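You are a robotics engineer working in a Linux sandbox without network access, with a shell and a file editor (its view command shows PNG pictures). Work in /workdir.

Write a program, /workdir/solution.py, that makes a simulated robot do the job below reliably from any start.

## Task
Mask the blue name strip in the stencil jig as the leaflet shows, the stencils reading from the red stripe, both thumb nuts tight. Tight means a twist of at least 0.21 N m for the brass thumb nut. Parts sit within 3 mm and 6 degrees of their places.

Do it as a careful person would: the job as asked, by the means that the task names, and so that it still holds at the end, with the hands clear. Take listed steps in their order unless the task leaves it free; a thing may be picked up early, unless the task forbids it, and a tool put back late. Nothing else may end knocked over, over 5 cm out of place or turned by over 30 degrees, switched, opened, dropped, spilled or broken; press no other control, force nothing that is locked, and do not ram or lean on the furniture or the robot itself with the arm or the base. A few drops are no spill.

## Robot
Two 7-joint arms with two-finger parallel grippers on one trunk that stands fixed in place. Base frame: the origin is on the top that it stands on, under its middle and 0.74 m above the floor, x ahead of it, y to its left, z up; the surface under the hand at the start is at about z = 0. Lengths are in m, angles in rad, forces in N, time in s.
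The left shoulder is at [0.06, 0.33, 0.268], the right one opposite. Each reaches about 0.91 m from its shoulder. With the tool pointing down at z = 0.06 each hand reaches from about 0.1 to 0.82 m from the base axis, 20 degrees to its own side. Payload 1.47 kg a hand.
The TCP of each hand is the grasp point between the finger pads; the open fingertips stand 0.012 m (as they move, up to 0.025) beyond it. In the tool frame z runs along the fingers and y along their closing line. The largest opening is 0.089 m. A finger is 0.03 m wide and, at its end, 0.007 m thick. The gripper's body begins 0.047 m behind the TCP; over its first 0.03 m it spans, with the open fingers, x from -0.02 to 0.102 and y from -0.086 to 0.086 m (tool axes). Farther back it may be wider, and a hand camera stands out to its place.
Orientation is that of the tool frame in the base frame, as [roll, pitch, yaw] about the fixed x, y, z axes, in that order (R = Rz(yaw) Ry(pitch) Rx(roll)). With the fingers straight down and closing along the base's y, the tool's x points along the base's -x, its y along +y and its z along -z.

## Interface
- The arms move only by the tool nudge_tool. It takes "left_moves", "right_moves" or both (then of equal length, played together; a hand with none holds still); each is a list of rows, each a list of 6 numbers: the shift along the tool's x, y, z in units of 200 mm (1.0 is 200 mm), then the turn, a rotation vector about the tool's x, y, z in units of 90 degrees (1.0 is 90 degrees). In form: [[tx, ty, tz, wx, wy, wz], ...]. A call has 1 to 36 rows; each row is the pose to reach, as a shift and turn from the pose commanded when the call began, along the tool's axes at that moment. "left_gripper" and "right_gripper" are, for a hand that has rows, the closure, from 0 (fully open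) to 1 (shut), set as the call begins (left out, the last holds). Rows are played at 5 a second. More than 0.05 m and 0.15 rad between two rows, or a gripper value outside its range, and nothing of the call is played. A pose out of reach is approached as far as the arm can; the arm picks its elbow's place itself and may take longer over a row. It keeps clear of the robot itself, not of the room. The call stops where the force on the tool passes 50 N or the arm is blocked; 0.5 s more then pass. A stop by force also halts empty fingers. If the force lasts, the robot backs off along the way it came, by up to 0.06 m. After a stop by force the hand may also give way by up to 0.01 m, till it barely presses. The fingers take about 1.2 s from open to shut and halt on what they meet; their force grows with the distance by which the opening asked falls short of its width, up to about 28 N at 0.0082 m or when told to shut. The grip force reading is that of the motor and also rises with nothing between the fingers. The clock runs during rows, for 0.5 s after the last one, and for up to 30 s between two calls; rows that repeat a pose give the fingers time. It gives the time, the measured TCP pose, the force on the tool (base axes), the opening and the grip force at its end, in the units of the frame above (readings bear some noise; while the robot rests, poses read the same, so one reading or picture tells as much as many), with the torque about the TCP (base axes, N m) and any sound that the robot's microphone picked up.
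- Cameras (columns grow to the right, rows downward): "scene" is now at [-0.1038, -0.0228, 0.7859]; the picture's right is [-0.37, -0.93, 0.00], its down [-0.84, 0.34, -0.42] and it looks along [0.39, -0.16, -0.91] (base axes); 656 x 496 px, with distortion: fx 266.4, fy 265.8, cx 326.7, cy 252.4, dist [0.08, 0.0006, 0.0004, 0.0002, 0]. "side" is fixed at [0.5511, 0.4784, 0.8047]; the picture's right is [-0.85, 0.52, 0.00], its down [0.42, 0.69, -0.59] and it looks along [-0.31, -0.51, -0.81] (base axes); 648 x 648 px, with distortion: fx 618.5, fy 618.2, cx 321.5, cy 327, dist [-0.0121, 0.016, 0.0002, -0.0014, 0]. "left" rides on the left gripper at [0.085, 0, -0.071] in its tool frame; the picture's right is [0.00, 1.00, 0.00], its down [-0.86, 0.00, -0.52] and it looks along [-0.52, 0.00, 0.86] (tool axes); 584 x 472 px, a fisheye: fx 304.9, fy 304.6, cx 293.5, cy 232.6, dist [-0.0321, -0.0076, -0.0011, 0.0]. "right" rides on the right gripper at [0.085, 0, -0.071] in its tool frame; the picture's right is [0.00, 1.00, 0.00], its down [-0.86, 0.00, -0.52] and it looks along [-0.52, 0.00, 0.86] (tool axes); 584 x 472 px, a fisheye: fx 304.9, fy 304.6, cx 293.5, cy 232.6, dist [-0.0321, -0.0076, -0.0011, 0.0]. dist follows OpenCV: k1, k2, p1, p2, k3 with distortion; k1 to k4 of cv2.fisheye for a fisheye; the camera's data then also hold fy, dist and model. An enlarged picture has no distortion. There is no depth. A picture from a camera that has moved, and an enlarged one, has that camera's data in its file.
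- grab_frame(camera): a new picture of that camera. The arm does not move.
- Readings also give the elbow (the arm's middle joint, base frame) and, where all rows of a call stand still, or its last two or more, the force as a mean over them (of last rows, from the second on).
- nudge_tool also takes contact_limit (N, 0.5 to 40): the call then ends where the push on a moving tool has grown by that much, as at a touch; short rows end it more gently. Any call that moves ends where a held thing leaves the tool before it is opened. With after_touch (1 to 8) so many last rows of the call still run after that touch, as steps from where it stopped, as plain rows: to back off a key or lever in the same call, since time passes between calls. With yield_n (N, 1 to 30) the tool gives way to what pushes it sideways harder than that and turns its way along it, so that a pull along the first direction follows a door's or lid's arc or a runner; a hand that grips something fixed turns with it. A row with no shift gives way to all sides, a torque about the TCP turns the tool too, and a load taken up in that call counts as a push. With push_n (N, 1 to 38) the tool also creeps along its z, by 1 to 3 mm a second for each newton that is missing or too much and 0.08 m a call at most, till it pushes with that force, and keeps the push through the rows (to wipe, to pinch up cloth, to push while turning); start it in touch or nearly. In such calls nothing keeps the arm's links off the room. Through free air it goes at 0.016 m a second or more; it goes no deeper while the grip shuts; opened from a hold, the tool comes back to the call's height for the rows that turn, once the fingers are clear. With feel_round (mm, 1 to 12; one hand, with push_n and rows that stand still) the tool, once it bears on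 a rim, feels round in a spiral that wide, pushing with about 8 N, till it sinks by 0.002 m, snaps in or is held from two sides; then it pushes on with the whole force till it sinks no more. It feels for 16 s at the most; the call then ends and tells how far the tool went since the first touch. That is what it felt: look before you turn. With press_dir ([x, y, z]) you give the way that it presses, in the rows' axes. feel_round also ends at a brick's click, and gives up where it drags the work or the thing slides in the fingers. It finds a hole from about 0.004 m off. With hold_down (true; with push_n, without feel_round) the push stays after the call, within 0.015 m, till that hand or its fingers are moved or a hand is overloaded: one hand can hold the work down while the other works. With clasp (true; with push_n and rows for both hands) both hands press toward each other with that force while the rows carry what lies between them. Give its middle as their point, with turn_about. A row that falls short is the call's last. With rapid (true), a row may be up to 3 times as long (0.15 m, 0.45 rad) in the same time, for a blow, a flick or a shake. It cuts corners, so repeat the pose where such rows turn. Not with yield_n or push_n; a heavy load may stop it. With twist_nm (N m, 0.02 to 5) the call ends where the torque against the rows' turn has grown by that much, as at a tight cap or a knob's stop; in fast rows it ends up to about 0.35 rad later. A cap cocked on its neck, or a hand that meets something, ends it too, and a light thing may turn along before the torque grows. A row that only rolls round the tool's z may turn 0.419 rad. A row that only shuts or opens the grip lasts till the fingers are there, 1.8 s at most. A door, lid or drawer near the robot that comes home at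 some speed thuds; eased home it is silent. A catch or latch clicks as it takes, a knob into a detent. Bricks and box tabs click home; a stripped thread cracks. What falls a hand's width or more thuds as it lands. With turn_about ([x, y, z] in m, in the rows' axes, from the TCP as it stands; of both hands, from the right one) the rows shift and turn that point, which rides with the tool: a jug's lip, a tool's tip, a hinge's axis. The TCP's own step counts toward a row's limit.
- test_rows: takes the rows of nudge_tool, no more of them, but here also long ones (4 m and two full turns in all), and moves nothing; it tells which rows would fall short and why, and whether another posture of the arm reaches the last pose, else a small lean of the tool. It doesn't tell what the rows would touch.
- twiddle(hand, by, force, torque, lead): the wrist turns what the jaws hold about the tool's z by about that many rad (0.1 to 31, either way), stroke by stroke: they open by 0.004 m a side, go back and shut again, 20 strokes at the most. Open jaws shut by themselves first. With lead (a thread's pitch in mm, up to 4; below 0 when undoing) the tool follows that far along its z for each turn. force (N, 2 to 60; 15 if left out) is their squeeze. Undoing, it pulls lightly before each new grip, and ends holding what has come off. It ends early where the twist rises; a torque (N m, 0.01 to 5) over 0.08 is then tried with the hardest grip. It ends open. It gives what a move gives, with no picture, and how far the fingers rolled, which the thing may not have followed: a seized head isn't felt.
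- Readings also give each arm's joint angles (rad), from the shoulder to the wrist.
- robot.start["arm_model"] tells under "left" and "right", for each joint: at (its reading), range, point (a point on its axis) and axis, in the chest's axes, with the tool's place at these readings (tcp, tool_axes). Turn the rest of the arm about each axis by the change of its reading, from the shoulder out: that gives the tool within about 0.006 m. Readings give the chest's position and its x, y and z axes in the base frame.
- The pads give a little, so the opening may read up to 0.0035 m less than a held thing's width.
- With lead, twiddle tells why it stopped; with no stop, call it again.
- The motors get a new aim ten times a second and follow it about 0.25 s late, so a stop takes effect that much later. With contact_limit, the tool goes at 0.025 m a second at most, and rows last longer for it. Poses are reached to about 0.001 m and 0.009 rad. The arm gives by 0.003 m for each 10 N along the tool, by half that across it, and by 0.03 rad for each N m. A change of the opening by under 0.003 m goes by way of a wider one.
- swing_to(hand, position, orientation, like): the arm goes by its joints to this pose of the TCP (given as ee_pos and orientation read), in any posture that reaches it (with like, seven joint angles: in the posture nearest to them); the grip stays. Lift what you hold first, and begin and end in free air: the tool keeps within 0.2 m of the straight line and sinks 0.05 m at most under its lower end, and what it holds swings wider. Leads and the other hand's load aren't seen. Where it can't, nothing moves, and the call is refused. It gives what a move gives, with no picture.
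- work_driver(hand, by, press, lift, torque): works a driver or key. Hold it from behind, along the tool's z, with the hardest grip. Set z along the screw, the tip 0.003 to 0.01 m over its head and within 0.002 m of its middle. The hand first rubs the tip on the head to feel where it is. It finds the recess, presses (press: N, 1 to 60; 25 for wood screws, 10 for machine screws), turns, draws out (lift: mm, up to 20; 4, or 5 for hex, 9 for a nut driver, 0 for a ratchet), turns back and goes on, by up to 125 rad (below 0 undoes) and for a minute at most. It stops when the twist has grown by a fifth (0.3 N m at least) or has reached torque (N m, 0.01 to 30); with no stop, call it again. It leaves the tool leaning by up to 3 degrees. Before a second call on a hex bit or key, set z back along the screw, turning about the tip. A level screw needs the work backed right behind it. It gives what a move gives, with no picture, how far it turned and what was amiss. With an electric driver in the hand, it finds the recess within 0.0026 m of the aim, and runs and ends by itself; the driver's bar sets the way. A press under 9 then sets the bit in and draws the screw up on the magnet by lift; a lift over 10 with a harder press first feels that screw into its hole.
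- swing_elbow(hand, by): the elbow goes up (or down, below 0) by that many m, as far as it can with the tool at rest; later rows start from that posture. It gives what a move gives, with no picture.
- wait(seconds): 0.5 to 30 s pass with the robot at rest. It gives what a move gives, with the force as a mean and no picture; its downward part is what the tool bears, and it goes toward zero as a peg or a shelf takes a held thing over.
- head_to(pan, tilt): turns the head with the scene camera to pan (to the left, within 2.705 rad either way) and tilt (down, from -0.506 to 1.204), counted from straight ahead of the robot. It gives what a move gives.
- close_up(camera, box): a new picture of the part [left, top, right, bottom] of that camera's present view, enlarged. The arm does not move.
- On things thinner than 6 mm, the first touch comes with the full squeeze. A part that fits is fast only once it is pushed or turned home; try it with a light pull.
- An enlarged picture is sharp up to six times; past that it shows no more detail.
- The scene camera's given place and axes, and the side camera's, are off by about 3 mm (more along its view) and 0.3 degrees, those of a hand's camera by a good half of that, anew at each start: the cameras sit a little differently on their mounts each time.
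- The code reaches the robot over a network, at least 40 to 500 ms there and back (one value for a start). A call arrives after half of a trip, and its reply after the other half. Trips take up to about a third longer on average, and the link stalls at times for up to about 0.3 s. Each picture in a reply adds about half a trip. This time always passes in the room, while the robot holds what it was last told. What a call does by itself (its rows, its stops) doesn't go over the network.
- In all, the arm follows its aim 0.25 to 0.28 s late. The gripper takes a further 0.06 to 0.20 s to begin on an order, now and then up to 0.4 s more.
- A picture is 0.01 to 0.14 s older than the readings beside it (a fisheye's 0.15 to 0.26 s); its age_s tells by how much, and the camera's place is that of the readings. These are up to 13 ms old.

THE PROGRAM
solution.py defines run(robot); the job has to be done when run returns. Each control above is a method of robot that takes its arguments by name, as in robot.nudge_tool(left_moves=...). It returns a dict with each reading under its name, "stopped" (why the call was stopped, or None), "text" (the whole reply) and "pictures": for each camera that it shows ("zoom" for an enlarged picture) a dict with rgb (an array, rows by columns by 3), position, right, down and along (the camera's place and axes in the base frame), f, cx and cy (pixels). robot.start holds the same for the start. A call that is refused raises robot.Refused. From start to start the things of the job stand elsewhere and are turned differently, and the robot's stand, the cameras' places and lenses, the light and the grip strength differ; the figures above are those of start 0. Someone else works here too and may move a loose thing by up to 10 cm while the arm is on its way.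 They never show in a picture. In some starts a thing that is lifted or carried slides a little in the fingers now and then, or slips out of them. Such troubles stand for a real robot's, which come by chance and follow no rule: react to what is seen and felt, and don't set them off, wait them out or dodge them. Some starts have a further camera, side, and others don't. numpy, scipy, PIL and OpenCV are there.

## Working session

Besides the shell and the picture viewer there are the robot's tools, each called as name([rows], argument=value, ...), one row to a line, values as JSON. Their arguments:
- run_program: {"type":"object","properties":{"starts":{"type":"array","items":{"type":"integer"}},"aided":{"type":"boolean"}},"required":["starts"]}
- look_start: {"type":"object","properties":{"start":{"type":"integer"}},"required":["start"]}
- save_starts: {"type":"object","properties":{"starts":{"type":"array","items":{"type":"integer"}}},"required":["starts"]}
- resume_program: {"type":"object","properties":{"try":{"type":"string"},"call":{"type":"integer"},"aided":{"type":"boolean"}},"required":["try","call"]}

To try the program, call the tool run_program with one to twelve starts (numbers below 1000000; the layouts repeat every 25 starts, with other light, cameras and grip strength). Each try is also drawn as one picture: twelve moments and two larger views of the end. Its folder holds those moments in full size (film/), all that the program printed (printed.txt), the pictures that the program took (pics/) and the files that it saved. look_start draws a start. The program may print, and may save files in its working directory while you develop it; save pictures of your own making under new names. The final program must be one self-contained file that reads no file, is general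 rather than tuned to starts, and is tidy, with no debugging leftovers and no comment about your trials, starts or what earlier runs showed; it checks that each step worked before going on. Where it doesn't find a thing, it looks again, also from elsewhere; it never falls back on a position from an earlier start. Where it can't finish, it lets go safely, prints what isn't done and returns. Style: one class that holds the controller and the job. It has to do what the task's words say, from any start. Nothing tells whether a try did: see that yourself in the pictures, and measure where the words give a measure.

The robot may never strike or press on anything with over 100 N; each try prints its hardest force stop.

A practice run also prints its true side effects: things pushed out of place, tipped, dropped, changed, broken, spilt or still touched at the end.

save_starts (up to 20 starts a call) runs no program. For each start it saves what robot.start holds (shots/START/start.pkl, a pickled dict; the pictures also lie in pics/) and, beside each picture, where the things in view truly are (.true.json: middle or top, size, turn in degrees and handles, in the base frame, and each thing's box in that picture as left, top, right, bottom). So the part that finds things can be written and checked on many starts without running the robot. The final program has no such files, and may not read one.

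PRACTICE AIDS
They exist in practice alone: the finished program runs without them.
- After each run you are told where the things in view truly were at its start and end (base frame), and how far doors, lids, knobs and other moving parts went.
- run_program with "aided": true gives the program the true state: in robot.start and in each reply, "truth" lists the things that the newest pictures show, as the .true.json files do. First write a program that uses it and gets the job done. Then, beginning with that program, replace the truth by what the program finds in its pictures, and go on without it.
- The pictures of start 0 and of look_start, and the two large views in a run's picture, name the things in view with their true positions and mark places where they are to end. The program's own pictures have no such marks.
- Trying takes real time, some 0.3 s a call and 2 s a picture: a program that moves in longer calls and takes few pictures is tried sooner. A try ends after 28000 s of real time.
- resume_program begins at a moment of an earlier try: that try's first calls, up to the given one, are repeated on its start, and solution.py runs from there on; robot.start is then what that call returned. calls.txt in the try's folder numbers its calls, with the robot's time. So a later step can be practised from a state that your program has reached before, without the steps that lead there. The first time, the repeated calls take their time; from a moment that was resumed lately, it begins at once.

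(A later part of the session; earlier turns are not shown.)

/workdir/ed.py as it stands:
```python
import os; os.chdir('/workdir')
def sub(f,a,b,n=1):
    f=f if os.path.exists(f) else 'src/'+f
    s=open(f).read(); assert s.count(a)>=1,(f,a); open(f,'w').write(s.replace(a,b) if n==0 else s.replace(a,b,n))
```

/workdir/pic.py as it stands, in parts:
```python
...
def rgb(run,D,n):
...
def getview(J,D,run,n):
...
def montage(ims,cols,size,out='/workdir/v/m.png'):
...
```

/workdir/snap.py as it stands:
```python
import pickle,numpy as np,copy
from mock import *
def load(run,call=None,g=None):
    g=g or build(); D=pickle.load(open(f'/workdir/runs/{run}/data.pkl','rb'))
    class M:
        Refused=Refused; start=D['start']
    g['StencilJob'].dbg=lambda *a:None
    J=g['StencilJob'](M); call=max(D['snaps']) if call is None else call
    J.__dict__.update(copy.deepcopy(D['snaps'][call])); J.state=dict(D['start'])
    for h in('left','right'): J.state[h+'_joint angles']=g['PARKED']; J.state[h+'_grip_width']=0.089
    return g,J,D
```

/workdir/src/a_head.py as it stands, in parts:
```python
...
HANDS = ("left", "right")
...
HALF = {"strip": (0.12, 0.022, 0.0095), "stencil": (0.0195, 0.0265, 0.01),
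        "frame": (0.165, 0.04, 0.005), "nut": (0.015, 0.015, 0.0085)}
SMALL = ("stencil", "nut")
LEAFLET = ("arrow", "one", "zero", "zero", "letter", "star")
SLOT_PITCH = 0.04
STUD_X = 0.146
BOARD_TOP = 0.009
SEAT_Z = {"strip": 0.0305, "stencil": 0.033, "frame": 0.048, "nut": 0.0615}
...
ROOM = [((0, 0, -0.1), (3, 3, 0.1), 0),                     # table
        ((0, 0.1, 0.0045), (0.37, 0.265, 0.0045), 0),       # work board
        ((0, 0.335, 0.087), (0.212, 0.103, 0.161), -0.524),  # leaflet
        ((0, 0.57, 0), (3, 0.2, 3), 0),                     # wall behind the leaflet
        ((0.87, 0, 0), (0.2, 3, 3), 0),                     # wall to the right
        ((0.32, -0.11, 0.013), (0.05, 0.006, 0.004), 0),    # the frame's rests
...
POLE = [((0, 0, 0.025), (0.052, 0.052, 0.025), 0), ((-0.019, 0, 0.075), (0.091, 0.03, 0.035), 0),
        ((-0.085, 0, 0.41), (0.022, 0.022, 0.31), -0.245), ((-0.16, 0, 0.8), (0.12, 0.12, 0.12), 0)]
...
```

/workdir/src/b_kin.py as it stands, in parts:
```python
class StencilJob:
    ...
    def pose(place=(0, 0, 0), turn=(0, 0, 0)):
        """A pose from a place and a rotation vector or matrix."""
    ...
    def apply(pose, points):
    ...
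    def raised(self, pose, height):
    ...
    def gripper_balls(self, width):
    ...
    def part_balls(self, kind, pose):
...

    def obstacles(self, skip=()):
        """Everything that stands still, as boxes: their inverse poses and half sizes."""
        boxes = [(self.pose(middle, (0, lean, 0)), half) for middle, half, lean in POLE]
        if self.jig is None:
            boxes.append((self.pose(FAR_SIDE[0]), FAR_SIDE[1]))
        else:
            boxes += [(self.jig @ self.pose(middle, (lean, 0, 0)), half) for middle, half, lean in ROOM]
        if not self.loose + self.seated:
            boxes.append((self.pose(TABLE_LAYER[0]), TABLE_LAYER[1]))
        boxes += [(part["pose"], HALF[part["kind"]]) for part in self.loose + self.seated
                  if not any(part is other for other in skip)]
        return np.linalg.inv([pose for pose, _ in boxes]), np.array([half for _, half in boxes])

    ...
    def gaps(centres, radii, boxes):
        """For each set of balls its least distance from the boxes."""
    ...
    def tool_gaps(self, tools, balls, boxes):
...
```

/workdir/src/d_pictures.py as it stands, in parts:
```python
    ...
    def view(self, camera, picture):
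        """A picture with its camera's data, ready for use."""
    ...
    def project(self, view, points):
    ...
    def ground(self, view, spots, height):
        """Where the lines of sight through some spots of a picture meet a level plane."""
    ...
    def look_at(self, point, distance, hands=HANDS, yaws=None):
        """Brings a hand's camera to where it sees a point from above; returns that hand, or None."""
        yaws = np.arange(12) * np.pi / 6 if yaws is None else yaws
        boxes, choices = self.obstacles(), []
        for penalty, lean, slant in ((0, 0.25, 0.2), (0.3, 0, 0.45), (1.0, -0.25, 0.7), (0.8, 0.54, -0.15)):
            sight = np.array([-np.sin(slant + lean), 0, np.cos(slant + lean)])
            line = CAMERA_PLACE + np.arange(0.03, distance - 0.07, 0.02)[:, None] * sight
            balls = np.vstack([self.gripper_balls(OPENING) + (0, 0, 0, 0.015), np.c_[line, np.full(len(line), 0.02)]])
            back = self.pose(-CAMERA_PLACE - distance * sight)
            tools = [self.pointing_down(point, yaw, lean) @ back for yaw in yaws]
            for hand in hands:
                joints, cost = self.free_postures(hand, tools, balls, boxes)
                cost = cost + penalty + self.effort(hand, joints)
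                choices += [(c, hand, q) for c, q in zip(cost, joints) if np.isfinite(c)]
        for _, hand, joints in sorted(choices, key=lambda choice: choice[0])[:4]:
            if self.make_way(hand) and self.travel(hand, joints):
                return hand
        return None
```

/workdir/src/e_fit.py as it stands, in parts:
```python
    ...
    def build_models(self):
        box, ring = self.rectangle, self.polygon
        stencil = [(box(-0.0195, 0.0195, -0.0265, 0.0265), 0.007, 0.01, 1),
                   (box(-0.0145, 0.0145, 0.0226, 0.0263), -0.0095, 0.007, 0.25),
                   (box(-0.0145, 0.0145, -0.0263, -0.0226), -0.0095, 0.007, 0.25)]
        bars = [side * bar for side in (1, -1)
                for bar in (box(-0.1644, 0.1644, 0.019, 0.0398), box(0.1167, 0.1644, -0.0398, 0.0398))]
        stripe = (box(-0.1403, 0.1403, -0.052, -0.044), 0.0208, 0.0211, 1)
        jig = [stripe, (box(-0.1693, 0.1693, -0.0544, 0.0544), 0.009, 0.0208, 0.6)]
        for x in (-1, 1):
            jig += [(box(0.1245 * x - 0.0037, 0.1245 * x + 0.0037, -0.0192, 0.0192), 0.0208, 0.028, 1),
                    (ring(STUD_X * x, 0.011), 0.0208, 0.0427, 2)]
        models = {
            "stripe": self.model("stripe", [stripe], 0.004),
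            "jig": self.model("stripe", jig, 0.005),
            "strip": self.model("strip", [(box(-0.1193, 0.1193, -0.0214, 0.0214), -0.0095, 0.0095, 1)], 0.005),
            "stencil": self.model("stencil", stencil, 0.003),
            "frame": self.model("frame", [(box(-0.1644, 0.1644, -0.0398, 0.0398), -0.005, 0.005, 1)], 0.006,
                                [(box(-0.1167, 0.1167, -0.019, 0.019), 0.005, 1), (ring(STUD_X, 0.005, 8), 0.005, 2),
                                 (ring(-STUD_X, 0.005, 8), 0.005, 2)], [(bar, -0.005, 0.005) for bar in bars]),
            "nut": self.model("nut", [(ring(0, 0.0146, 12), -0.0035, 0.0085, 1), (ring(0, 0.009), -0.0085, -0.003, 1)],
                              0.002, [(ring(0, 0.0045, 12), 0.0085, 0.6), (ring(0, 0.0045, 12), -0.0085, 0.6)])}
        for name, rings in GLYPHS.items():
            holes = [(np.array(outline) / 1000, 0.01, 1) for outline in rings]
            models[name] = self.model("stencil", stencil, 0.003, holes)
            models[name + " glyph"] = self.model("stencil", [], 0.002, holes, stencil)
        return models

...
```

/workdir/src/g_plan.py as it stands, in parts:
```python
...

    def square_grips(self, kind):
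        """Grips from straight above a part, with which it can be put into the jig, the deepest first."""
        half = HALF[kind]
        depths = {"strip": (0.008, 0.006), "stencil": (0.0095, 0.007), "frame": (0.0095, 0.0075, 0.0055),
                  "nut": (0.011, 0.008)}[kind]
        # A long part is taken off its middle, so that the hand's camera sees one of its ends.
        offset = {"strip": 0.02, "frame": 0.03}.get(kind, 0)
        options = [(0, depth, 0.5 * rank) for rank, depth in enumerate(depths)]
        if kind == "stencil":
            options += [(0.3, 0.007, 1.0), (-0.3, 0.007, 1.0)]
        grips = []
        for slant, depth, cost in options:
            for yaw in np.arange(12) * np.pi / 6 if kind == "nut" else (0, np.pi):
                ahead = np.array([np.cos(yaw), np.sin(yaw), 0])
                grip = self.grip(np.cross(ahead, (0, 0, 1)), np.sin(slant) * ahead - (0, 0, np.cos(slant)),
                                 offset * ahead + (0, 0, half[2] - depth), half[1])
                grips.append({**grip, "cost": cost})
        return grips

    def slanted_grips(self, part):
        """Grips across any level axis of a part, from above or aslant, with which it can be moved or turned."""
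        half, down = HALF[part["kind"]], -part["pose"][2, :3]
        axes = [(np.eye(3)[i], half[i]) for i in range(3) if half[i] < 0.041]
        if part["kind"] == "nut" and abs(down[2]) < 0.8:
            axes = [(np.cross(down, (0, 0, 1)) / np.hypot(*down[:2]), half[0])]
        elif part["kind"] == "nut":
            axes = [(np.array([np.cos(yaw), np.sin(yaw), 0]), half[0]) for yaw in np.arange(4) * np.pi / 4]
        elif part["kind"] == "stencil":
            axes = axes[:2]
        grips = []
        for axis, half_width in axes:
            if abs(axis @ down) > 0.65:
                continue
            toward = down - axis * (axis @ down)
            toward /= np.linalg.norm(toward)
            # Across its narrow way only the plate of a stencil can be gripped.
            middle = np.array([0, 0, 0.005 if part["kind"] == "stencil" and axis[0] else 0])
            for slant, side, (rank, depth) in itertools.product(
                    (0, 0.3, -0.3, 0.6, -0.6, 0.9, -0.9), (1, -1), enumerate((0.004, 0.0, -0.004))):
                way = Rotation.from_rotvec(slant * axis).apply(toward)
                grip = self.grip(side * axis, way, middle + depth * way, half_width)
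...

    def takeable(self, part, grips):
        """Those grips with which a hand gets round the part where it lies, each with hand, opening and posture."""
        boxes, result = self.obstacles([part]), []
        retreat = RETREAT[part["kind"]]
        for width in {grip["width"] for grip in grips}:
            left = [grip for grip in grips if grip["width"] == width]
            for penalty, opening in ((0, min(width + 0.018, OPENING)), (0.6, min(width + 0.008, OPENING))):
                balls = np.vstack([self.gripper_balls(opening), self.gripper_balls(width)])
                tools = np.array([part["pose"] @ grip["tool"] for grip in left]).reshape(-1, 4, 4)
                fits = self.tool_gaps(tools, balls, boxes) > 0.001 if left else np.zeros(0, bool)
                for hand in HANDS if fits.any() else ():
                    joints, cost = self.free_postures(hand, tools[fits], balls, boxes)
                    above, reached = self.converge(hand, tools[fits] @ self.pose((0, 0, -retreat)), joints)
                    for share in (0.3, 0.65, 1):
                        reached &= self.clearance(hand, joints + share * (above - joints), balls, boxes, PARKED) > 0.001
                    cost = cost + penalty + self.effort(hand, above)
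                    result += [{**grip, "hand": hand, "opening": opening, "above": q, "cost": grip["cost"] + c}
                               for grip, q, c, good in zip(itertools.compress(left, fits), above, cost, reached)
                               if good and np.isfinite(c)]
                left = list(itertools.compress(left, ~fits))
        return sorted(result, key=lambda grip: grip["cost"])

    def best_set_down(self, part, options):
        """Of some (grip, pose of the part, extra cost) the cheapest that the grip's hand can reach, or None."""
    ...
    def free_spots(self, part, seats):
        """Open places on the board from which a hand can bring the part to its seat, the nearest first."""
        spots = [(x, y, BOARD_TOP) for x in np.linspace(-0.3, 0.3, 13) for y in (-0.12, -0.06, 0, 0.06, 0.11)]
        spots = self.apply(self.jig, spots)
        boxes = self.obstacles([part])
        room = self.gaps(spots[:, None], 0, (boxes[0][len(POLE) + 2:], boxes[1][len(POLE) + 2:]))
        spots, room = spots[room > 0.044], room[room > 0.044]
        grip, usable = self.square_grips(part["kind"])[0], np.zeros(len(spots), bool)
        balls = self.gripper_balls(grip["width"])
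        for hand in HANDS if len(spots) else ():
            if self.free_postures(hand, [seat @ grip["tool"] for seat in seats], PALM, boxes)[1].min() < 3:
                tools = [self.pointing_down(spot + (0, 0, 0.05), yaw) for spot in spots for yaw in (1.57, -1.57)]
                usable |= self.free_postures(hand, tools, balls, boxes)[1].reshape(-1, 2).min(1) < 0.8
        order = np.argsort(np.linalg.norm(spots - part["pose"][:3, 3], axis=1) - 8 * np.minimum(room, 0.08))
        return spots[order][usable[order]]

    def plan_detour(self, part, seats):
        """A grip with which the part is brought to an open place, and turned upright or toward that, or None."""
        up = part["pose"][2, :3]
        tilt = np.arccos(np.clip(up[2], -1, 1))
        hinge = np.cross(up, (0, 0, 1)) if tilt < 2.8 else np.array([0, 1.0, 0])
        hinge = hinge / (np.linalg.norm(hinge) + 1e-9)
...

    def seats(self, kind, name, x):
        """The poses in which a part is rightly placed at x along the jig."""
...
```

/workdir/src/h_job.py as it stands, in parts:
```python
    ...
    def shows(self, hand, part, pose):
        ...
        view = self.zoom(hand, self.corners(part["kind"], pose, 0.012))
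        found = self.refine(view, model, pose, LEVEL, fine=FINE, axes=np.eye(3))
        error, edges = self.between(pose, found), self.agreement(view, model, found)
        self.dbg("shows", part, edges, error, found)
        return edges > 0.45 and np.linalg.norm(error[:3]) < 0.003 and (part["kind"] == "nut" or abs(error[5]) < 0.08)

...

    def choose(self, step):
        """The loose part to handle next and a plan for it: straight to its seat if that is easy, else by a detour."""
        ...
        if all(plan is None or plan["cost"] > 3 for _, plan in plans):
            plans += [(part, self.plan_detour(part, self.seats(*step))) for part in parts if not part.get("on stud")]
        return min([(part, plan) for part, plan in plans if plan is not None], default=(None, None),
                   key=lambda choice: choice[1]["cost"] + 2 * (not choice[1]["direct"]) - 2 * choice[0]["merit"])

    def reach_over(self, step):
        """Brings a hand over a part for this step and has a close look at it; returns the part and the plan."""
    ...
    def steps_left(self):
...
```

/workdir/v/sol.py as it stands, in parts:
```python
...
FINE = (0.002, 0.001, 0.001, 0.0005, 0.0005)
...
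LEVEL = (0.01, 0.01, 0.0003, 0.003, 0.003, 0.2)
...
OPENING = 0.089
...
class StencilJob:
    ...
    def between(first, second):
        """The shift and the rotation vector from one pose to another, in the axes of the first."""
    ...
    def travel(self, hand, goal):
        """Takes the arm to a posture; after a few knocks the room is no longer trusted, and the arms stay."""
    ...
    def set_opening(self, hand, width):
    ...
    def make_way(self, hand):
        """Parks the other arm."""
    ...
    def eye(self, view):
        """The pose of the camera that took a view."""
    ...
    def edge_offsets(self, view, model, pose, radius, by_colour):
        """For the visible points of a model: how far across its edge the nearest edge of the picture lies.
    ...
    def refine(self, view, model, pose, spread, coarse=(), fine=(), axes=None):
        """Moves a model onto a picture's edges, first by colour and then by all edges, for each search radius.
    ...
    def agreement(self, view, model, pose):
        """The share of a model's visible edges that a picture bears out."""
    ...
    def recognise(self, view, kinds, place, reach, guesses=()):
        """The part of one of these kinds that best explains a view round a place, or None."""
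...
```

View /workdir/v/m.png

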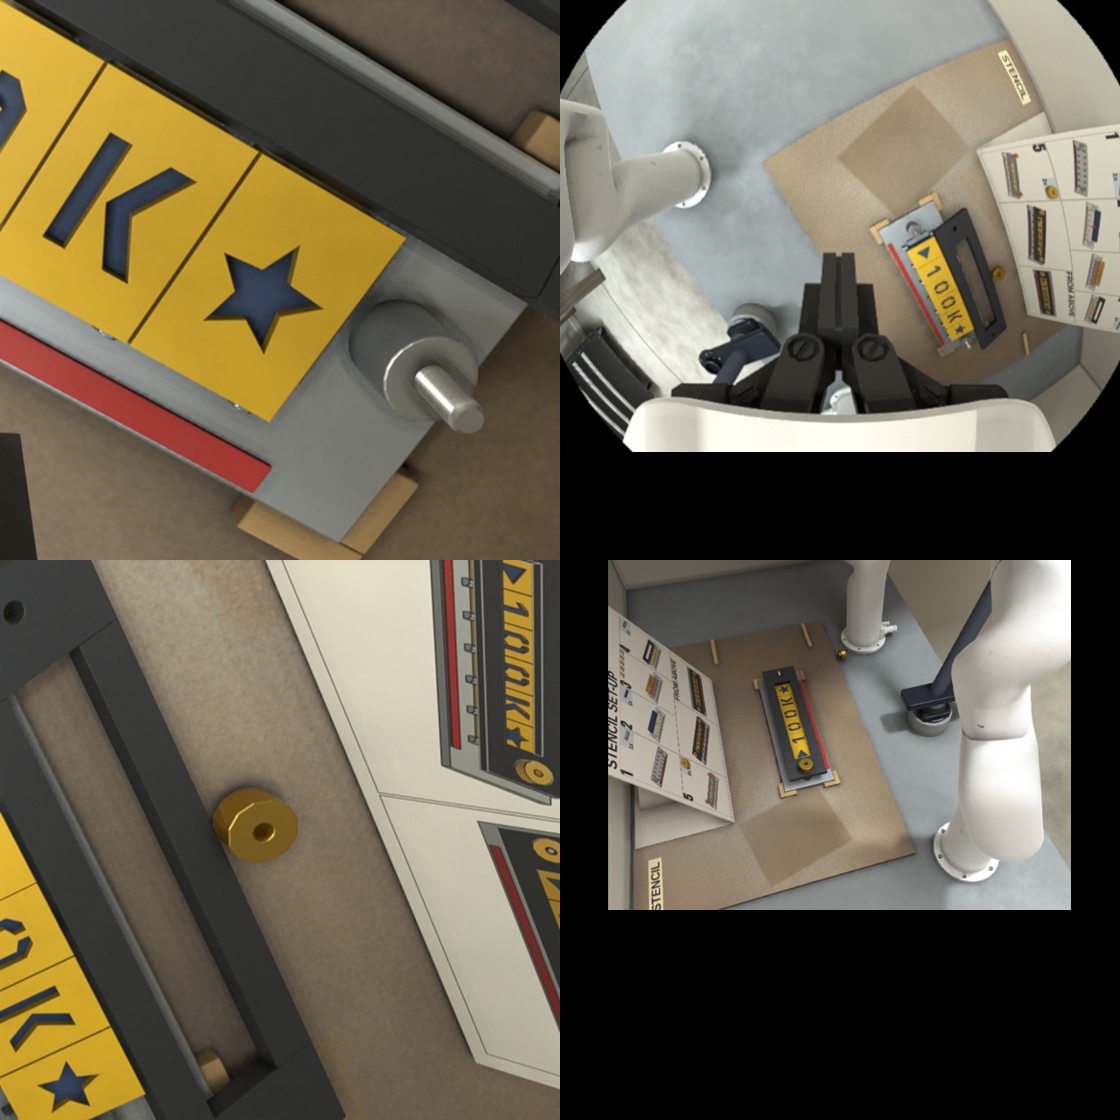

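```bash
cd /workdir; cp -r src src_bak_028; grep -h -A1 -E "plan frame" runs/027_start7/log.txt | head -3; grep -h lifted runs/027_start7/log.txt | cut -c1-80
python - <<'E'
from ed import sub
s=open('src/g_plan.py').read()
a=s.index('    def square_grips'); b=s.index('    def takeable')
s=s[:a]+'''    def square_grips(self, kind):
        """Grips from straight above a part, with which it can be put into the jig, the best first."""
        half = HALF[kind]
        depths = {"strip": (0.008, 0.006), "stencil": (0.0095, 0.007), "frame": (0.0095, 0.0075, 0.0055),
                  "nut": (0.011, 0.008)}[kind]
        # A long part is taken off its middle, so that the hand's camera sees one of its ends.
        offset = {"strip": 0.02, "frame": 0.03}.get(kind, 0)
        options = [(0, depth, 0.5 * rank) for rank, depth in enumerate(depths)]
        if kind == "stencil":
            options += [(0.3, 0.007, 1.0), (-0.3, 0.007, 1.0)]
        grips = []
        for slant, depth, cost in options:
            for yaw in np.arange(12) * np.pi / 6 if kind == "nut" else (0, np.pi):
                ahead = np.array([np.cos(yaw), np.sin(yaw), 0])
                grip = self.grip(np.cross(ahead, (0, 0, 1)), np.sin(slant) * ahead - (0, 0, np.cos(slant)),
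                                 offset * ahead + (0, 0, half[2] - depth), half[1])
                grips.append({**grip, "cost": cost})
        return grips

    @staticmethod
    def holds(kind, down):
        """Where the fingers can close on a part: (closing line, half width, middle, cost), in the part's frame."""
        half, (x, y, z) = HALF[kind], np.eye(3)
        if kind == "stencil":
            # Across its narrow way only the plate of a stencil can be gripped.
            return [(y, half[1], 0 * z, 0), (x, half[0], 0.005 * z, 0.6)]
        if kind == "nut" and abs(down[2]) < 0.8:
            return [(np.cross(down, z) / np.hypot(*down[:2]), half[0], 0 * z, 0), (z, half[2], 0 * z, 0)]
        if kind == "nut":
            return [(np.cos(yaw) * x + np.sin(yaw) * y, half[0], 0 * z, 0) for yaw in np.arange(4) * np.pi / 4]
        others = [(z, half[2], 0)] if kind == "strip" else [(y, BAR_HALF, side * BAR_Y) for side in (1, -1)]
        return [(axis, half_width, along * x + aside * y, 20 * (abs(along) + abs(aside)))
                for axis, half_width, aside in [(y, half[1], 0), *others] for along in (0, 0.04, -0.04)]

    def slanted_grips(self, part):
        """Grips across any level axis of a part, from above or aslant, with which it can be moved or turned."""
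        down, grips = -part["pose"][2, :3], []
        for axis, half_width, middle, cost in self.holds(part["kind"], down):
            if abs(axis @ down) > 0.65:
                continue
            toward = down - axis * (axis @ down)
            toward /= np.linalg.norm(toward)
            slants = (0, 0.3, -0.3, 0.6, -0.6, 0.9, -0.9) if part["kind"] in SMALL else (0, 0.3, -0.3)
            for slant, side, (rank, depth) in itertools.product(slants, (1, -1), enumerate((0.004, 0.0, -0.004))):
                way = Rotation.from_rotvec(slant * axis).apply(toward)
                grip = self.grip(side * axis, way, middle + min(depth, HALF[part["kind"]][2] - 0.002) * way, half_width)
                grips.append({**grip, "cost": cost + abs(slant) + 0.5 * rank})
        return [grip for grip in grips if part["kind"] != "frame" or self.grasped_depth(grip) > 0.004]

'''+s[b:]
s=s.replace("        return [grip for grip in grips if part[\"kind\"] != \"frame\" or self.grasped_depth(grip) > 0.004]\n","        return grips\n")
s=s.replace('''            for slant, side, (rank, depth) in itertools.product(slants, (1, -1), enumerate((0.004, 0.0, -0.004))):
                way = Rotation.from_rotvec(slant * axis).apply(toward)
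                grip = self.grip(side * axis, way, middle + min(depth, HALF[part["kind"]][2] - 0.002) * way, half_width)
''','''            depths = (0.004, 0.002, 0.0) if part["kind"] == "frame" else (0.004, 0.0, -0.004)
            for slant, side, (rank, depth) in itertools.product(slants, (1, -1), enumerate(depths)):
                way = Rotation.from_rotvec(slant * axis).apply(toward)
                grip = self.grip(side * axis, way, middle + depth * way, half_width)
''')
a=s.index('    def plan_detour'); b=s.index('    def seats')
s=s[:a]+'''    def turnings(self, part, grip):
        """Ways to set a gripped part down, upright or toward that or else as it lies: (pose over a spot, cost)."""
        up = part["pose"][2, :3]
        tilt = np.arccos(np.clip(up[2], -1, 1))
        hinge = np.cross(up, (0, 0, 1)) if tilt < 2.8 else grip["tool"][:3, 1]
        hinge = hinge / (np.linalg.norm(hinge) + 1e-9)
        settles = {"stencil": 0.4, "nut": 0.6, "strip": 0.85, "frame": 0.85}[part["kind"]]
        leans = [0] if tilt < 0.6 else [0, settles / 2, settles] if tilt < 2 else [1.3, -1.3, 1.6, -1.6]
        leans = [(lean, 1.5 * abs(lean)) for lean in leans]
        if tilt >= 0.6:
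            leans.append((np.pi if tilt > 2.4 else np.pi / 2, 8))
        fingers, result = self.gripper_balls(grip["width"]), []
        for lean, cost in leans:
            turned = self.pose(turn=lean * hinge)
            tool = turned @ grip["tool"]
            needed = 0.002 - (self.apply(tool, fingers[:, :3])[:, 2] - fingers[:, 3]).min()
            height = -self.apply(turned, np.vstack(self.models[part["kind"]]["bodies"]))[:, 2].min()
            if tool[2, 2] < -0.5 and needed < height + 0.006:
                cost += 2 * (1 + tool[2, 2]) + 100 * max(0, needed - height)
                result.append((self.raised(turned, max(height, needed)), cost))
        return result

    def plan_detour(self, part, seats):
        """A grip with which the part is brought to an open place, and turned upright or toward that, or None."""
        options = [(grip, *turning) for grip in self.takeable(part, self.slanted_grips(part))
                   for turning in self.turnings(part, grip)]
        options = sorted(options, key=lambda option: option[0]["cost"] + option[2])
        chosen = [option for hand in HANDS for option in [o for o in options if o[0]["hand"] == hand][:3]]
        spots = self.free_spots(part, seats) if chosen else []
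        neighbours, balls = self.obstacles([part], floors=False), self.part_balls(part["kind"], np.eye(4))
        for first in range(0, len(spots), 4):
            goals = [(grip, self.pose(spot, (0, 0, yaw)) @ turned, cost + 0.3 * abs(np.cos(yaw)))
                     for grip, turned, cost in chosen for spot in spots[first:first + 4]
                     for yaw in np.arange(8) * np.pi / 4]
            roomy = self.tool_gaps([goal for _, goal, _ in goals], balls, neighbours) > 0.014
            plan = self.best_set_down(part, list(itertools.compress(goals, roomy)))
            if plan is not None:
                return {**plan, "direct": False}
        return None

'''+s[b:]
s=s.replace('''        boxes = self.obstacles([part])
        room = self.gaps(spots[:, None], 0, (boxes[0][len(POLE) + 2:], boxes[1][len(POLE) + 2:]))
''','''        boxes = self.obstacles([part])
        room = self.gaps(spots[:, None], 0, self.obstacles([part], floors=False))
''')
open('src/g_plan.py','w').write(s)
sub('b_kin.py','''    def obstacles(self, skip=()):
        """Everything that stands still, as boxes: their inverse poses and half sizes."""''','''    def obstacles(self, skip=(), floors=True):
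        """Everything that stands still, with or without table and board, as boxes: inverse poses and half sizes."""''')
sub('b_kin.py','''            boxes += [(self.jig @ self.pose(middle, (lean, 0, 0)), half) for middle, half, lean in ROOM]
''','''            boxes += [(self.jig @ self.pose(middle, (lean, 0, 0)), half)
                      for middle, half, lean in ROOM[0 if floors else 2:]]
''')
sub('b_kin.py','''        boxes += [(part["pose"], HALF[part["kind"]]) for part in self.loose + self.seated
                  if not any(part is other for other in skip)]
''','''        boxes += [(part["pose"] @ self.pose(middle), half) for part in self.loose + self.seated
                  for middle, half in (BARS if part["kind"] == "frame" else [((0, 0, 0), HALF[part["kind"]])])
                  if not any(part is other for other in skip)]
''')
sub('a_head.py','''SMALL = ("stencil", "nut")
''','''SMALL = ("stencil", "nut")
BAR_Y, BAR_HALF = 0.0294, 0.0104
BARS = [((x * side, y * side, 0), half) for side in (1, -1)
        for x, y, half in ((0, BAR_Y, (0.1644, BAR_HALF, 0.005)), (0.14055, 0, (0.02385, 0.0398, 0.005)))]
''')
sub('e_fit.py','''        bars = [side * bar for side in (1, -1)
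                for bar in (box(-0.1644, 0.1644, 0.019, 0.0398), box(0.1167, 0.1644, -0.0398, 0.0398))]
''','''        bars = [box(-x, x, -y, y) + middle[:2] for middle, (x, y, _) in BARS]
''')
sub('h_job.py','''            plans += [(part, self.plan_detour(part, self.seats(*step))) for part in parts if not part.get("on stud")]
''','''            plans += [(part, self.plan_detour(part, self.seats(*step))) for part in parts if not part.get("on stud")]
        if all(plan is None for _, plan in plans):
            plans = [(other, self.plan_detour(other, self.seats(*step))) for other in self.loose
                     if any(self.hems_in(other, part) for part in parts)]
''')
sub('h_job.py','''    def choose(self, step):''','''    def hems_in(self, other, part):
        """Whether another loose part lies so close to a part that it may be in the fingers' way."""
        balls = self.part_balls(other["kind"], other["pose"])
        box = np.linalg.inv([part["pose"]]), np.array([HALF[part["kind"]]])
        return other is not part and self.gaps(balls[None, :, :3], balls[:, 3], box)[0] < 0.025

    def choose(self, step):''')
E
cat mock.py | head -20
cat > t21.py <<'E'
from snap import *
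import time
np.set_printoptions(precision=3,suppress=True,linewidth=200)
for run,call in(('028_start700014',433),('028_start13',None)):
  g,J,D=load(run,call)
  for i in range(3):
    t=time.time(); step=J.steps_left()[0]; part,plan=J.choose(step)
    if plan is None: print('none'); break
    print(run,step,part['name'],plan['hand'],plan['direct'],round(plan['cost'],2),plan['width'],plan['opening'],'tool',plan['tool'][:3,3],(part['pose']@plan['tool'])[:3,2],'goal',(np.linalg.inv(J.jig)@plan['goal'])[:3,3],plan['goal'][2,:3],round(time.time()-t,1))
    if plan['direct']: break
    part['pose']=plan['goal']
E
python t21.py
```

```text
#207 t384 plan frame right direct 3.85 [ 238.8 -433.1   19.3]
#214 t405 seen frame 0.81 0.55 err [ 0.5  0.5 -0.1] black tilt 5/5
#214 t405 plan frame right direct 2.99 [ 239.5 -432.5   19.9]
#59 t110 lifted [0.2, 1.0, -0.9] 25.1
#79 t144 lifted [0.1, 0.8, -0.7] 24.7
#105 t201 lifted [0.3, 0.4, -0.5] 24.7
#125 t241 lifted [0.2, 0.7, -1.4] 24.5
#149 t289 lifted [0.4, -0.4, 0.6] 24.8
#169 t325 lifted [0.2, -0.3, 0.4] 24.8
#189 t361 lifted [0.4, -0.4, 0.6] 24.9
#221 t418 lifted [0.3, 0.8, -1.1] 24.2
#241 t453 lifted [0.2, -0.8, -0.6] 25.1
#328 t752 lifted [-0.4, 0.7, -1.0] 24.8
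#348 t789 lifted [-0.5, 0.1, -1.1] 25.0
import pickle,numpy as np,sys,glob,json
from scipy.spatial.transform import Rotation as Rot
def build(parts=None):
    src=''.join(open(f).read() for f in sorted(glob.glob('/workdir/src/[a-y]_*.py')))
    g={}; exec(compile(src,'sol','exec'),g); open('/workdir/v/sol.py','w').write(src); return g
class Refused(Exception): pass
class Mock:
    Refused=Refused
    def __init__(s,n): s.start=pickle.load(open(f'/workdir/shots/{n%25}/start.pkl','rb'))
028_start700014 ('frame', 'frame', 0.0) frame right False 3.26 0.0208 0.0388 tool [-0.04  -0.029  0.025] [-0.281  0.    -0.96 ] goal [-0.25  -0.12   0.014] [0. 0. 1.] 1.0
028_start700014 ('frame', 'frame', 0.0) frame right True 1.22 0.08 0.089 tool [0.03  0.    0.013] [ 0.  0. -1.] goal [0.    0.    0.048] [-0.  0.  1.] 0.2
028_start13 ('nut', 'nut', 0.146) nut right False 12.38 0.017 0.035 tool [ 0.017 -0.024  0.   ] [ 0.063 -0.561 -0.825] goal [0.3   0.06  0.023] [ 0.014 -1.     0.   ] 1.3
028_start13 ('nut', 'nut', 0.146) nut right False 2.65 0.03 0.048 tool [ 0.    -0.017  0.012] [-0.565 -0.008 -0.825] goal [0.2   0.11  0.021] [ 0.008 -0.565  0.825] 1.8
028_start13 ('nut', 'nut', 0.146) nut left True 1.14 0.03 0.048 tool [0.    0.    0.022] [ 0.405 -0.394 -0.825] goal [ 0.146 -0.     0.061] [-0. -0.  1.] 0.2
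```

```bash
cd /workdir; grep -h " shows " runs/02[5-8]_start*/log.txt | awk '{print $5}' | sort -n | awk '{a[NR]=$1} END{print NR; for(i=1;i<=40;i++) printf "%s ",a[i]; print ""}'; grep -E " shows " runs/02[5-8]_start*/log.txt | awk '$5<0.62' | cut -c1-110 | head -50
```

```text
832
0.00 0.00 0.00 0.03 0.03 0.04 0.05 0.10 0.12 0.14 0.38 0.39 0.40 0.43 0.45 0.45 0.47 0.48 0.50 0.51 0.51 0.52 0.53 0.53 0.55 0.55 0.56 0.57 0.57 0.58 0.59 0.60 0.60 0.60 0.61 0.61 0.61 0.62 0.62 0.62 
runs/025_start0/log.txt:#181 t332 shows letter 0.03 [ 0.5 -1.  -0.  22.8]
runs/025_start0/log.txt:#270 t494 shows one 0.51 [ 0.  -1.3  0.1  1.1]
runs/025_start1/log.txt:#349 t881 shows nut 0.60 [ 0.3 -1.3  0.4 -4.2]
runs/025_start4/log.txt:#38 t61 shows strip 0.55 [-0.   0.3  0.1  4.7]
runs/025_start6/log.txt:#149 t252 shows zero 0.00 [ 0.2  1.  -0.  28. ]
runs/025_start6/log.txt:#358 t728 shows nut 0.61 [ 0.1 -1.1  2.1 -0.3]
runs/025_start9/log.txt:#109 t165 shows arrow 0.53 [ 0.3 -0.5 -0.6 -1.1]
runs/027_start3003/log.txt:#122 t209 shows zero 0.03 [ 1.4  0.9 -0.   9.2]
runs/027_start40005/log.txt:#278 t582 shows nut 0.00 [-0.  0.  0.  0.]
runs/027_start7/log.txt:#274 t654 shows nut 0.61 [  0.3  -1.1  -0.5 118.4]
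runs/028_start13/log.txt:#253 t396 shows nut 0.60 [   0.2    0.     0.5 -139. ]
runs/028_start15/log.txt:#371 t712 shows nut 0.60 [-1.   0.1  0.8 -0.9]
runs/028_start18/log.txt:#159 t247 shows None 0.12 [ 0.3 -0.2  0.1 -0.8]
runs/028_start18/log.txt:#195 t305 shows zero 0.43 [-0.9 -1.4  0.4  0.1]
runs/028_start18/log.txt:#198 t309 shows zero 0.39 [-0.1 -1.1  0.4 -0.2]
runs/028_start21/log.txt:#238 t375 shows one 0.04 [-0.2 -1.1 -0.  23.9]
runs/028_start21/log.txt:#660 t1255 shows nut 0.10 [   0.6   -0.1    0.  -113.1]
runs/028_start900020/log.txt:#305 t475 shows arrow 0.45 [ 1.  -0.1  0.3 -5.2]
runs/028_start900020/log.txt:#309 t475 shows letter 0.55 [ 0.1  1.5  0.1 -2.1]
runs/028_start900020/log.txt:#310 t475 shows star 0.00 [-0.  0. -0.  0.]
runs/028_start900020/log.txt:#371 t724 shows nut 0.58 [-1.3 -1.2  0.3 62.9]
runs/028_start900020/log.txt:#378 t733 shows nut 0.57 [  0.1   0.6   0.8 -16. ]
runs/028_start900020/log.txt:#462 t894 shows nut 0.61 [-0.3 -0.6 -0.6  2.6]
runs/028_start900020/log.txt:#529 t1038 shows nut 0.56 [-0.2 -0.3 -0.6  4.2]
runs/028_start900020/log.txt:#572 t1186 shows nut 0.45 [-0.5  1.2 -0.2 19. ]
runs/028_start900020/log.txt:#638 t1736 shows nut 0.48 [ -0.2  -1.   -0.2 -32.9]
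runs/028_start900020/log.txt:#661 t1798 shows nut 0.40 [  1.1  -0.6  -0.2 -66.2]
runs/028_start900020/log.txt:#684 t1872 shows nut 0.47 [  1.2  -0.6  -0.3 -40.1]
runs/028_start900020/log.txt:#710 t2119 shows nut 0.50 [ -0.   -0.4  -0.2 -42.5]
runs/028_start999024/log.txt:#371 t617 shows nut 0.05 [ -1.3  -0.3  -0.  -60.5]
runs/028_start999024/log.txt:#488 t856 shows nut 0.14 [ 0.7 -1.  -0.  -5.5]
runs/028_start999024/log.txt:#505 t878 shows nut 0.57 [ 0.   0.7 -1.3 -5.8]
runs/028_start999024/log.txt:#524 t933 shows nut 0.38 [-0.3 -0.8 -0.1 35.6]
runs/028_start999024/log.txt:#565 t1400 shows nut 0.59 [-1.  -1.6 -0.4 60. ]
runs/028_start999024/log.txt:#585 t1675 shows nut 0.53 [-0.  -0.8 -0.6 77.4]
runs/028_start999024/log.txt:#604 t1884 shows nut 0.51 [   0.8    0.1   -0.4 -107.2]
runs/028_start999024/log.txt:#625 t2147 shows nut 0.52 [-0.1 -1.3 -0.2  0.8]
```

```bash
cd /workdir; cat > t22.py <<'E'
from snap import *
from pic import *
import sys,itertools
from multiprocessing import Pool
np.set_printoptions(precision=1,suppress=True,linewidth=200)
def one(run):
    g,J,D=load(run); out=[]
    for what,i,part,found in D['ev']:
        if what!='shows': continue
        n=D['pics'][i]['n']; view,rec=getview(J,D,run,n); pose=part['pose']; model=J.models[part['name'] or part['kind']]
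        e0=J.agreement(view,model,found)
        if e0>0.7: continue
        best=[]
        for dx,dy in((0,0),(1,1),(1,-1),(-1,1),(-1,-1)):
            p=J.refine(view,model,pose@J.pose((0.0013*dx,0.0013*dy,0)),g['LEVEL'],fine=g['FINE'],axes=np.eye(3))
            best.append((J.agreement(view,model,p),J.between(pose,p)[[0,1,2,5]]*1000))
        b=max(best,key=lambda b:b[0])
        out.append((run,n,part['name'],round(e0,2),round(b[0],2),b[1]))
    return out
if __name__=='__main__':
    runs=[os.path.basename(d) for d in sorted(glob.glob('runs/02[578]_start*')) if 'snaps' in pickle.load(open(d+'/data.pkl','rb'))]
    with Pool(4) as p:
        for o in p.map(one,runs):
            for r in o:
                if r[2]!='nut' or r[3]<0.3: print(*r)
E
nproc; python t22.py
```

```text
2
025_start0 181 letter 0.03 0.04 [  2.2   2.3   0.  -43. ]
025_start0 270 one 0.51 0.92 [ 1.6 -1.2  0.3  0.8]
025_start1 258 frame 0.68 0.7 [-1.3  0.6 -0.   3.2]
025_start2 227 frame 0.69 0.69 [ 0.6  0.  -0.3  3. ]
025_start2 241 frame 0.69 0.69 [-0.3 -0.9 -0.   2.8]
025_start4 38 strip 0.55 0.56 [2.1 0.3 0.1 4.3]
025_start6 52 strip 0.65 0.65 [ 0.1 -1.  -0.2  4.3]
025_start6 149 zero 0.0 0.04 [-2.2 -2.4  0.   5.6]
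025_start6 266 frame 0.68 0.7 [ 0.2 -0.7 -0.3  2.9]
025_start9 109 arrow 0.53 0.93 [ 1.9 -0.5 -0.5 -1.1]
027_start11 256 frame 0.69 0.69 [ 0.4 -1.1  0.1 -1.2]
027_start3003 122 zero 0.03 0.04 [ 2.4  2.  -0.  11.6]
027_start40005 278 nut 0.0 0.0 [-0.  0.  0.  0.]
027_start50010 310 frame 0.69 0.7 [-0.2  1.5 -0.   2.1]
027_start60012 256 frame 0.66 0.68 [-0.9  1.1 -0.1  0.3]
027_start8 56 strip 0.65 0.65 [-0.  -0.1  0.2 -1.5]
027_start8 227 frame 0.66 0.68 [-0.2 -0.8 -0.   2.2]
027_start98 305 frame 0.68 0.69 [ 1.1 -0.7  0.1 -0.1]
028_start13 246 frame 0.69 0.7 [ 0.2 -1.  -0.1  0.9]
028_start15 269 frame 0.67 0.68 [-0.1 -0.   0.2 -1.6]
028_start18 159 None 0.12 0.13 [-1.6  1.6 -0.1 34.1]
028_start18 195 zero 0.43 0.87 [-1.6 -1.4  0.6 -1.4]
028_start18 198 zero 0.39 0.9 [-1.9 -1.1  0.5 -0.6]
028_start21 192 None 0.67 0.68 [-0.   0.  -0.2 -3.9]
028_start21 238 one 0.04 0.07 [-1.4 -1.9 -0.  37.3]
028_start21 434 frame 0.7 0.71 [ 0.3 -0.3 -0.   5.3]
028_start21 660 nut 0.1 0.12 [  1.3   0.7   0.  -57.2]
028_start22 376 frame 0.7 0.71 [-0.4 -0.  -0.2  0.8]
028_start42 210 zero 0.69 0.8 [-1.5  1.8 -1.6 -0.6]
028_start42 381 frame 0.68 0.68 [ 0.4  0.3  0.5 -1.1]
028_start700014 85 arrow 0.62 0.81 [ 0.6 -0.2 -0.4 -0.4]
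028_start800016 276 letter 0.63 0.65 [ 0.4 -1.9  0.2 -3.7]
028_start800016 277 star 0.63 0.64 [ 0.8 -0.2  0.2 -1.4]
028_start900020 305 arrow 0.45 0.92 [ 1.   2.   0.5 -2.5]
028_start900020 309 letter 0.55 0.66 [1.  1.6 0.1 2.9]
028_start900020 310 star 0.0 0.0 [-0.  0. -0.  0.]
028_start900020 320 frame 0.63 0.66 [-0.4 -0.3  1.  -2.5]
028_start900020 333 frame 0.7 0.7 [ 0.1 -0.2  0.   0.7]
028_start999024 359 frame 0.69 0.69 [-0.6  1.2  0.1 -1.4]
028_start999024 371 nut 0.05 0.06 [ -1.5  -0.5  -0.  -62.2]
028_start999024 488 nut 0.14 0.16 [  -0.7   -1.7   -0.1 -126.1]
```

```bash
cd /workdir; sed -n '/^#27[0-9]/p;/^#28[0-9]/p' runs/027_start40005/log.txt | cut -c1-140; cat > t23.py <<'E'
from snap import *
from pic import *
ims=[]
for run,n in(('027_start40005',278),('028_start900020',310),('028_start900020',309),('028_start800016',276)):
    g,J,D=load(run); ims.append(rgb(run,D,n))
montage(ims,4,300)
E
python t23.py
```

```text
#271 t573 shows nut 0.75 [  0.7  -0.6   0.2 167.4]
#271 t573 attempt nut ok
#271 t573 plan nut right direct 0.41 [ 445.6 -515.4    8.7]
#274 t576 seen nut 0.82 0.94 err [ 0.8  0.6 -0.1] brass tilt 2/0
#274 t576 plan nut right direct 0.32 [ 446.8 -514.4    8.9]
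#278 t582 shows nut 0.00 [-0.  0.  0.  0.]
#280 t584 grasp FAILED
#280 t584 attempt nut [[0.447, -0.514, 0.009]]
#284 t587 scan right known 10 doubtful []
#284 t587 survey nut:0.76/0.91
#284 t587 plan nut right direct 0.36 [ 357.  -520.3    8.8]
#287 t591 seen nut 0.74 0.91 err [-0.4 -0.3 -0.4] brass tilt 0/0
#287 t591 plan nut right direct 0.28 [ 356.6 -520.3    8.6]
```

View /workdir/v/m.png

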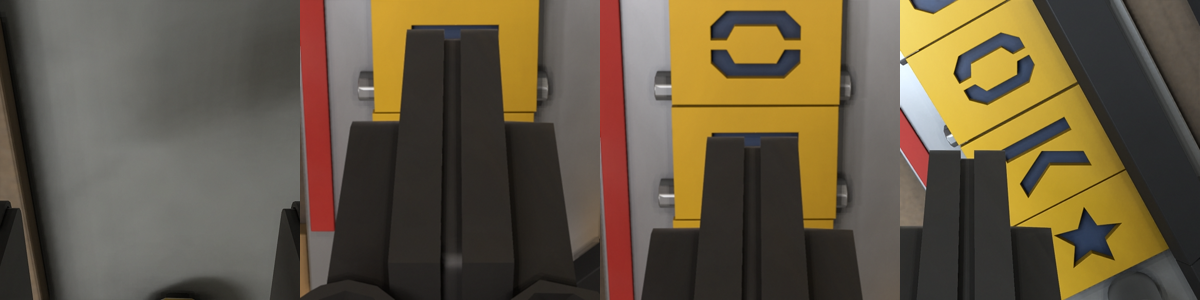

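```bash
cd /workdir; python - <<'E'
from ed import sub
sub('d_pictures.py','''            if self.make_way(hand) and self.travel(hand, joints):
                return hand
''','''            if self.make_way(hand) and self.travel(hand, joints):
                if self.state[hand + "_grip_width"] < OPENING - 0.005:
                    self.set_opening(hand, OPENING)
                return hand
''')
sub('h_job.py','''        found = self.refine(view, model, pose, LEVEL, fine=FINE, axes=np.eye(3))
        error, edges = self.between(pose, found), self.agreement(view, model, found)
''','''        fits = [self.refine(view, model, pose @ self.pose((x, y, 0)), LEVEL, fine=FINE, axes=np.eye(3))
                for x, y in [(0, 0), *itertools.product((-0.0013, 0.0013), repeat=2)]]
        found = max(fits, key=lambda fit: self.agreement(view, model, fit))
        error, edges = self.between(pose, found), self.agreement(view, model, found)
''')
E
cat > t24.py <<'E'
from snap import *
from pic import *
import cv2
np.set_printoptions(precision=1,suppress=True,linewidth=200)
ims=[]
for run,ns in(('028_start900020',(393,397,404,458)),('028_start999024',(438,442,449,531))):
  for n in ns:
    g,J,D=load(run,n-1); view,rec=getview(J,D,run,n)
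    c=J.ground(view,view['size']/2,0.018)
    t=min([t for t in rec['truth'] if 'nut' in t['name']],key=lambda t:np.linalg.norm(np.array(t['centre'])-c))
    m=J.models['nut']; res=[]
    for flip in(0,np.pi):
        best=max((J.refine(view,m,J.pose(t['centre'],(0,0,y))@J.pose(turn=(flip,0,0)),g['LOOSE'],*g['RADII']['nut']) for y in(0,0.26)),key=lambda p:J.agreement(view,m,p))
        res.append(f"{J.agreement(view,m,best):.2f} {(best[:3,3]-t['centre'])*1000}")
    part=J.recognise(view,('nut',),np.array(t['centre']),0.06)
    print(run,n,t['tilt'],res,part and (round(part['edges'],2),round(part['pose'][2,2],2)))
    im=view['rgb'].copy(); s=J.project(view,np.array(t['centre'])); r=int(np.linalg.norm(J.project(view,np.array(t['centre'])+(0.026,0,0))-s))
    pts=J.edge_offsets(view,m,J.pose(t['centre'],(np.pi,0,0)),0.001,False)[0]
    for p in J.project(view,pts): cv2.circle(im,(int(p[0]),int(p[1])),1,(255,0,0),-1)
    ims.append(im[max(0,int(s[1])-r):int(s[1])+r,max(0,int(s[0])-r):int(s[0])+r])
montage(ims,4,300)
E
python t24.py
```

```text
028_start900020 393 180 ['0.75 [ 0.   1.5 -7.9]', '0.75 [-0.   1.6 -3.1]'] (np.float64(0.74), np.float64(1.0))
028_start900020 397 180 ['0.77 [-0.3 -1.7 -2.1]', '0.78 [ 0.  -0.4  0.4]'] (np.float64(0.77), np.float64(1.0))
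028_start900020 404 180 ['0.67 [ 0.2 -1.  -4.5]', '0.79 [ 0.9 -1.1  1.3]'] (np.float64(0.75), np.float64(1.0))
028_start900020 458 180 ['0.78 [-0.3  0.9 -7.5]', '0.73 [-0.6  0.5 -1.6]'] (np.float64(0.78), np.float64(1.0))
028_start999024 438 180 ['0.81 [-1.8  0.4 -1.7]', '0.84 [-1.6  0.5  2.9]'] (np.float64(0.8), np.float64(1.0))
028_start999024 442 180 ['0.46 [0.9 0.3 0.4]', '0.86 [-2.1  0.4  2.5]'] (np.float64(0.83), np.float64(1.0))
028_start999024 449 179 ['0.35 [-0.5  5.4 -5.5]', '0.77 [-0.9 -2.   1.2]'] (np.float64(0.77), np.float64(-1.0))
028_start999024 531 180 ['0.74 [-1.8 -0.5 -7.3]', '0.75 [-0.9 -0.9 -0.4]'] (np.float64(0.73), np.float64(-1.0))
```

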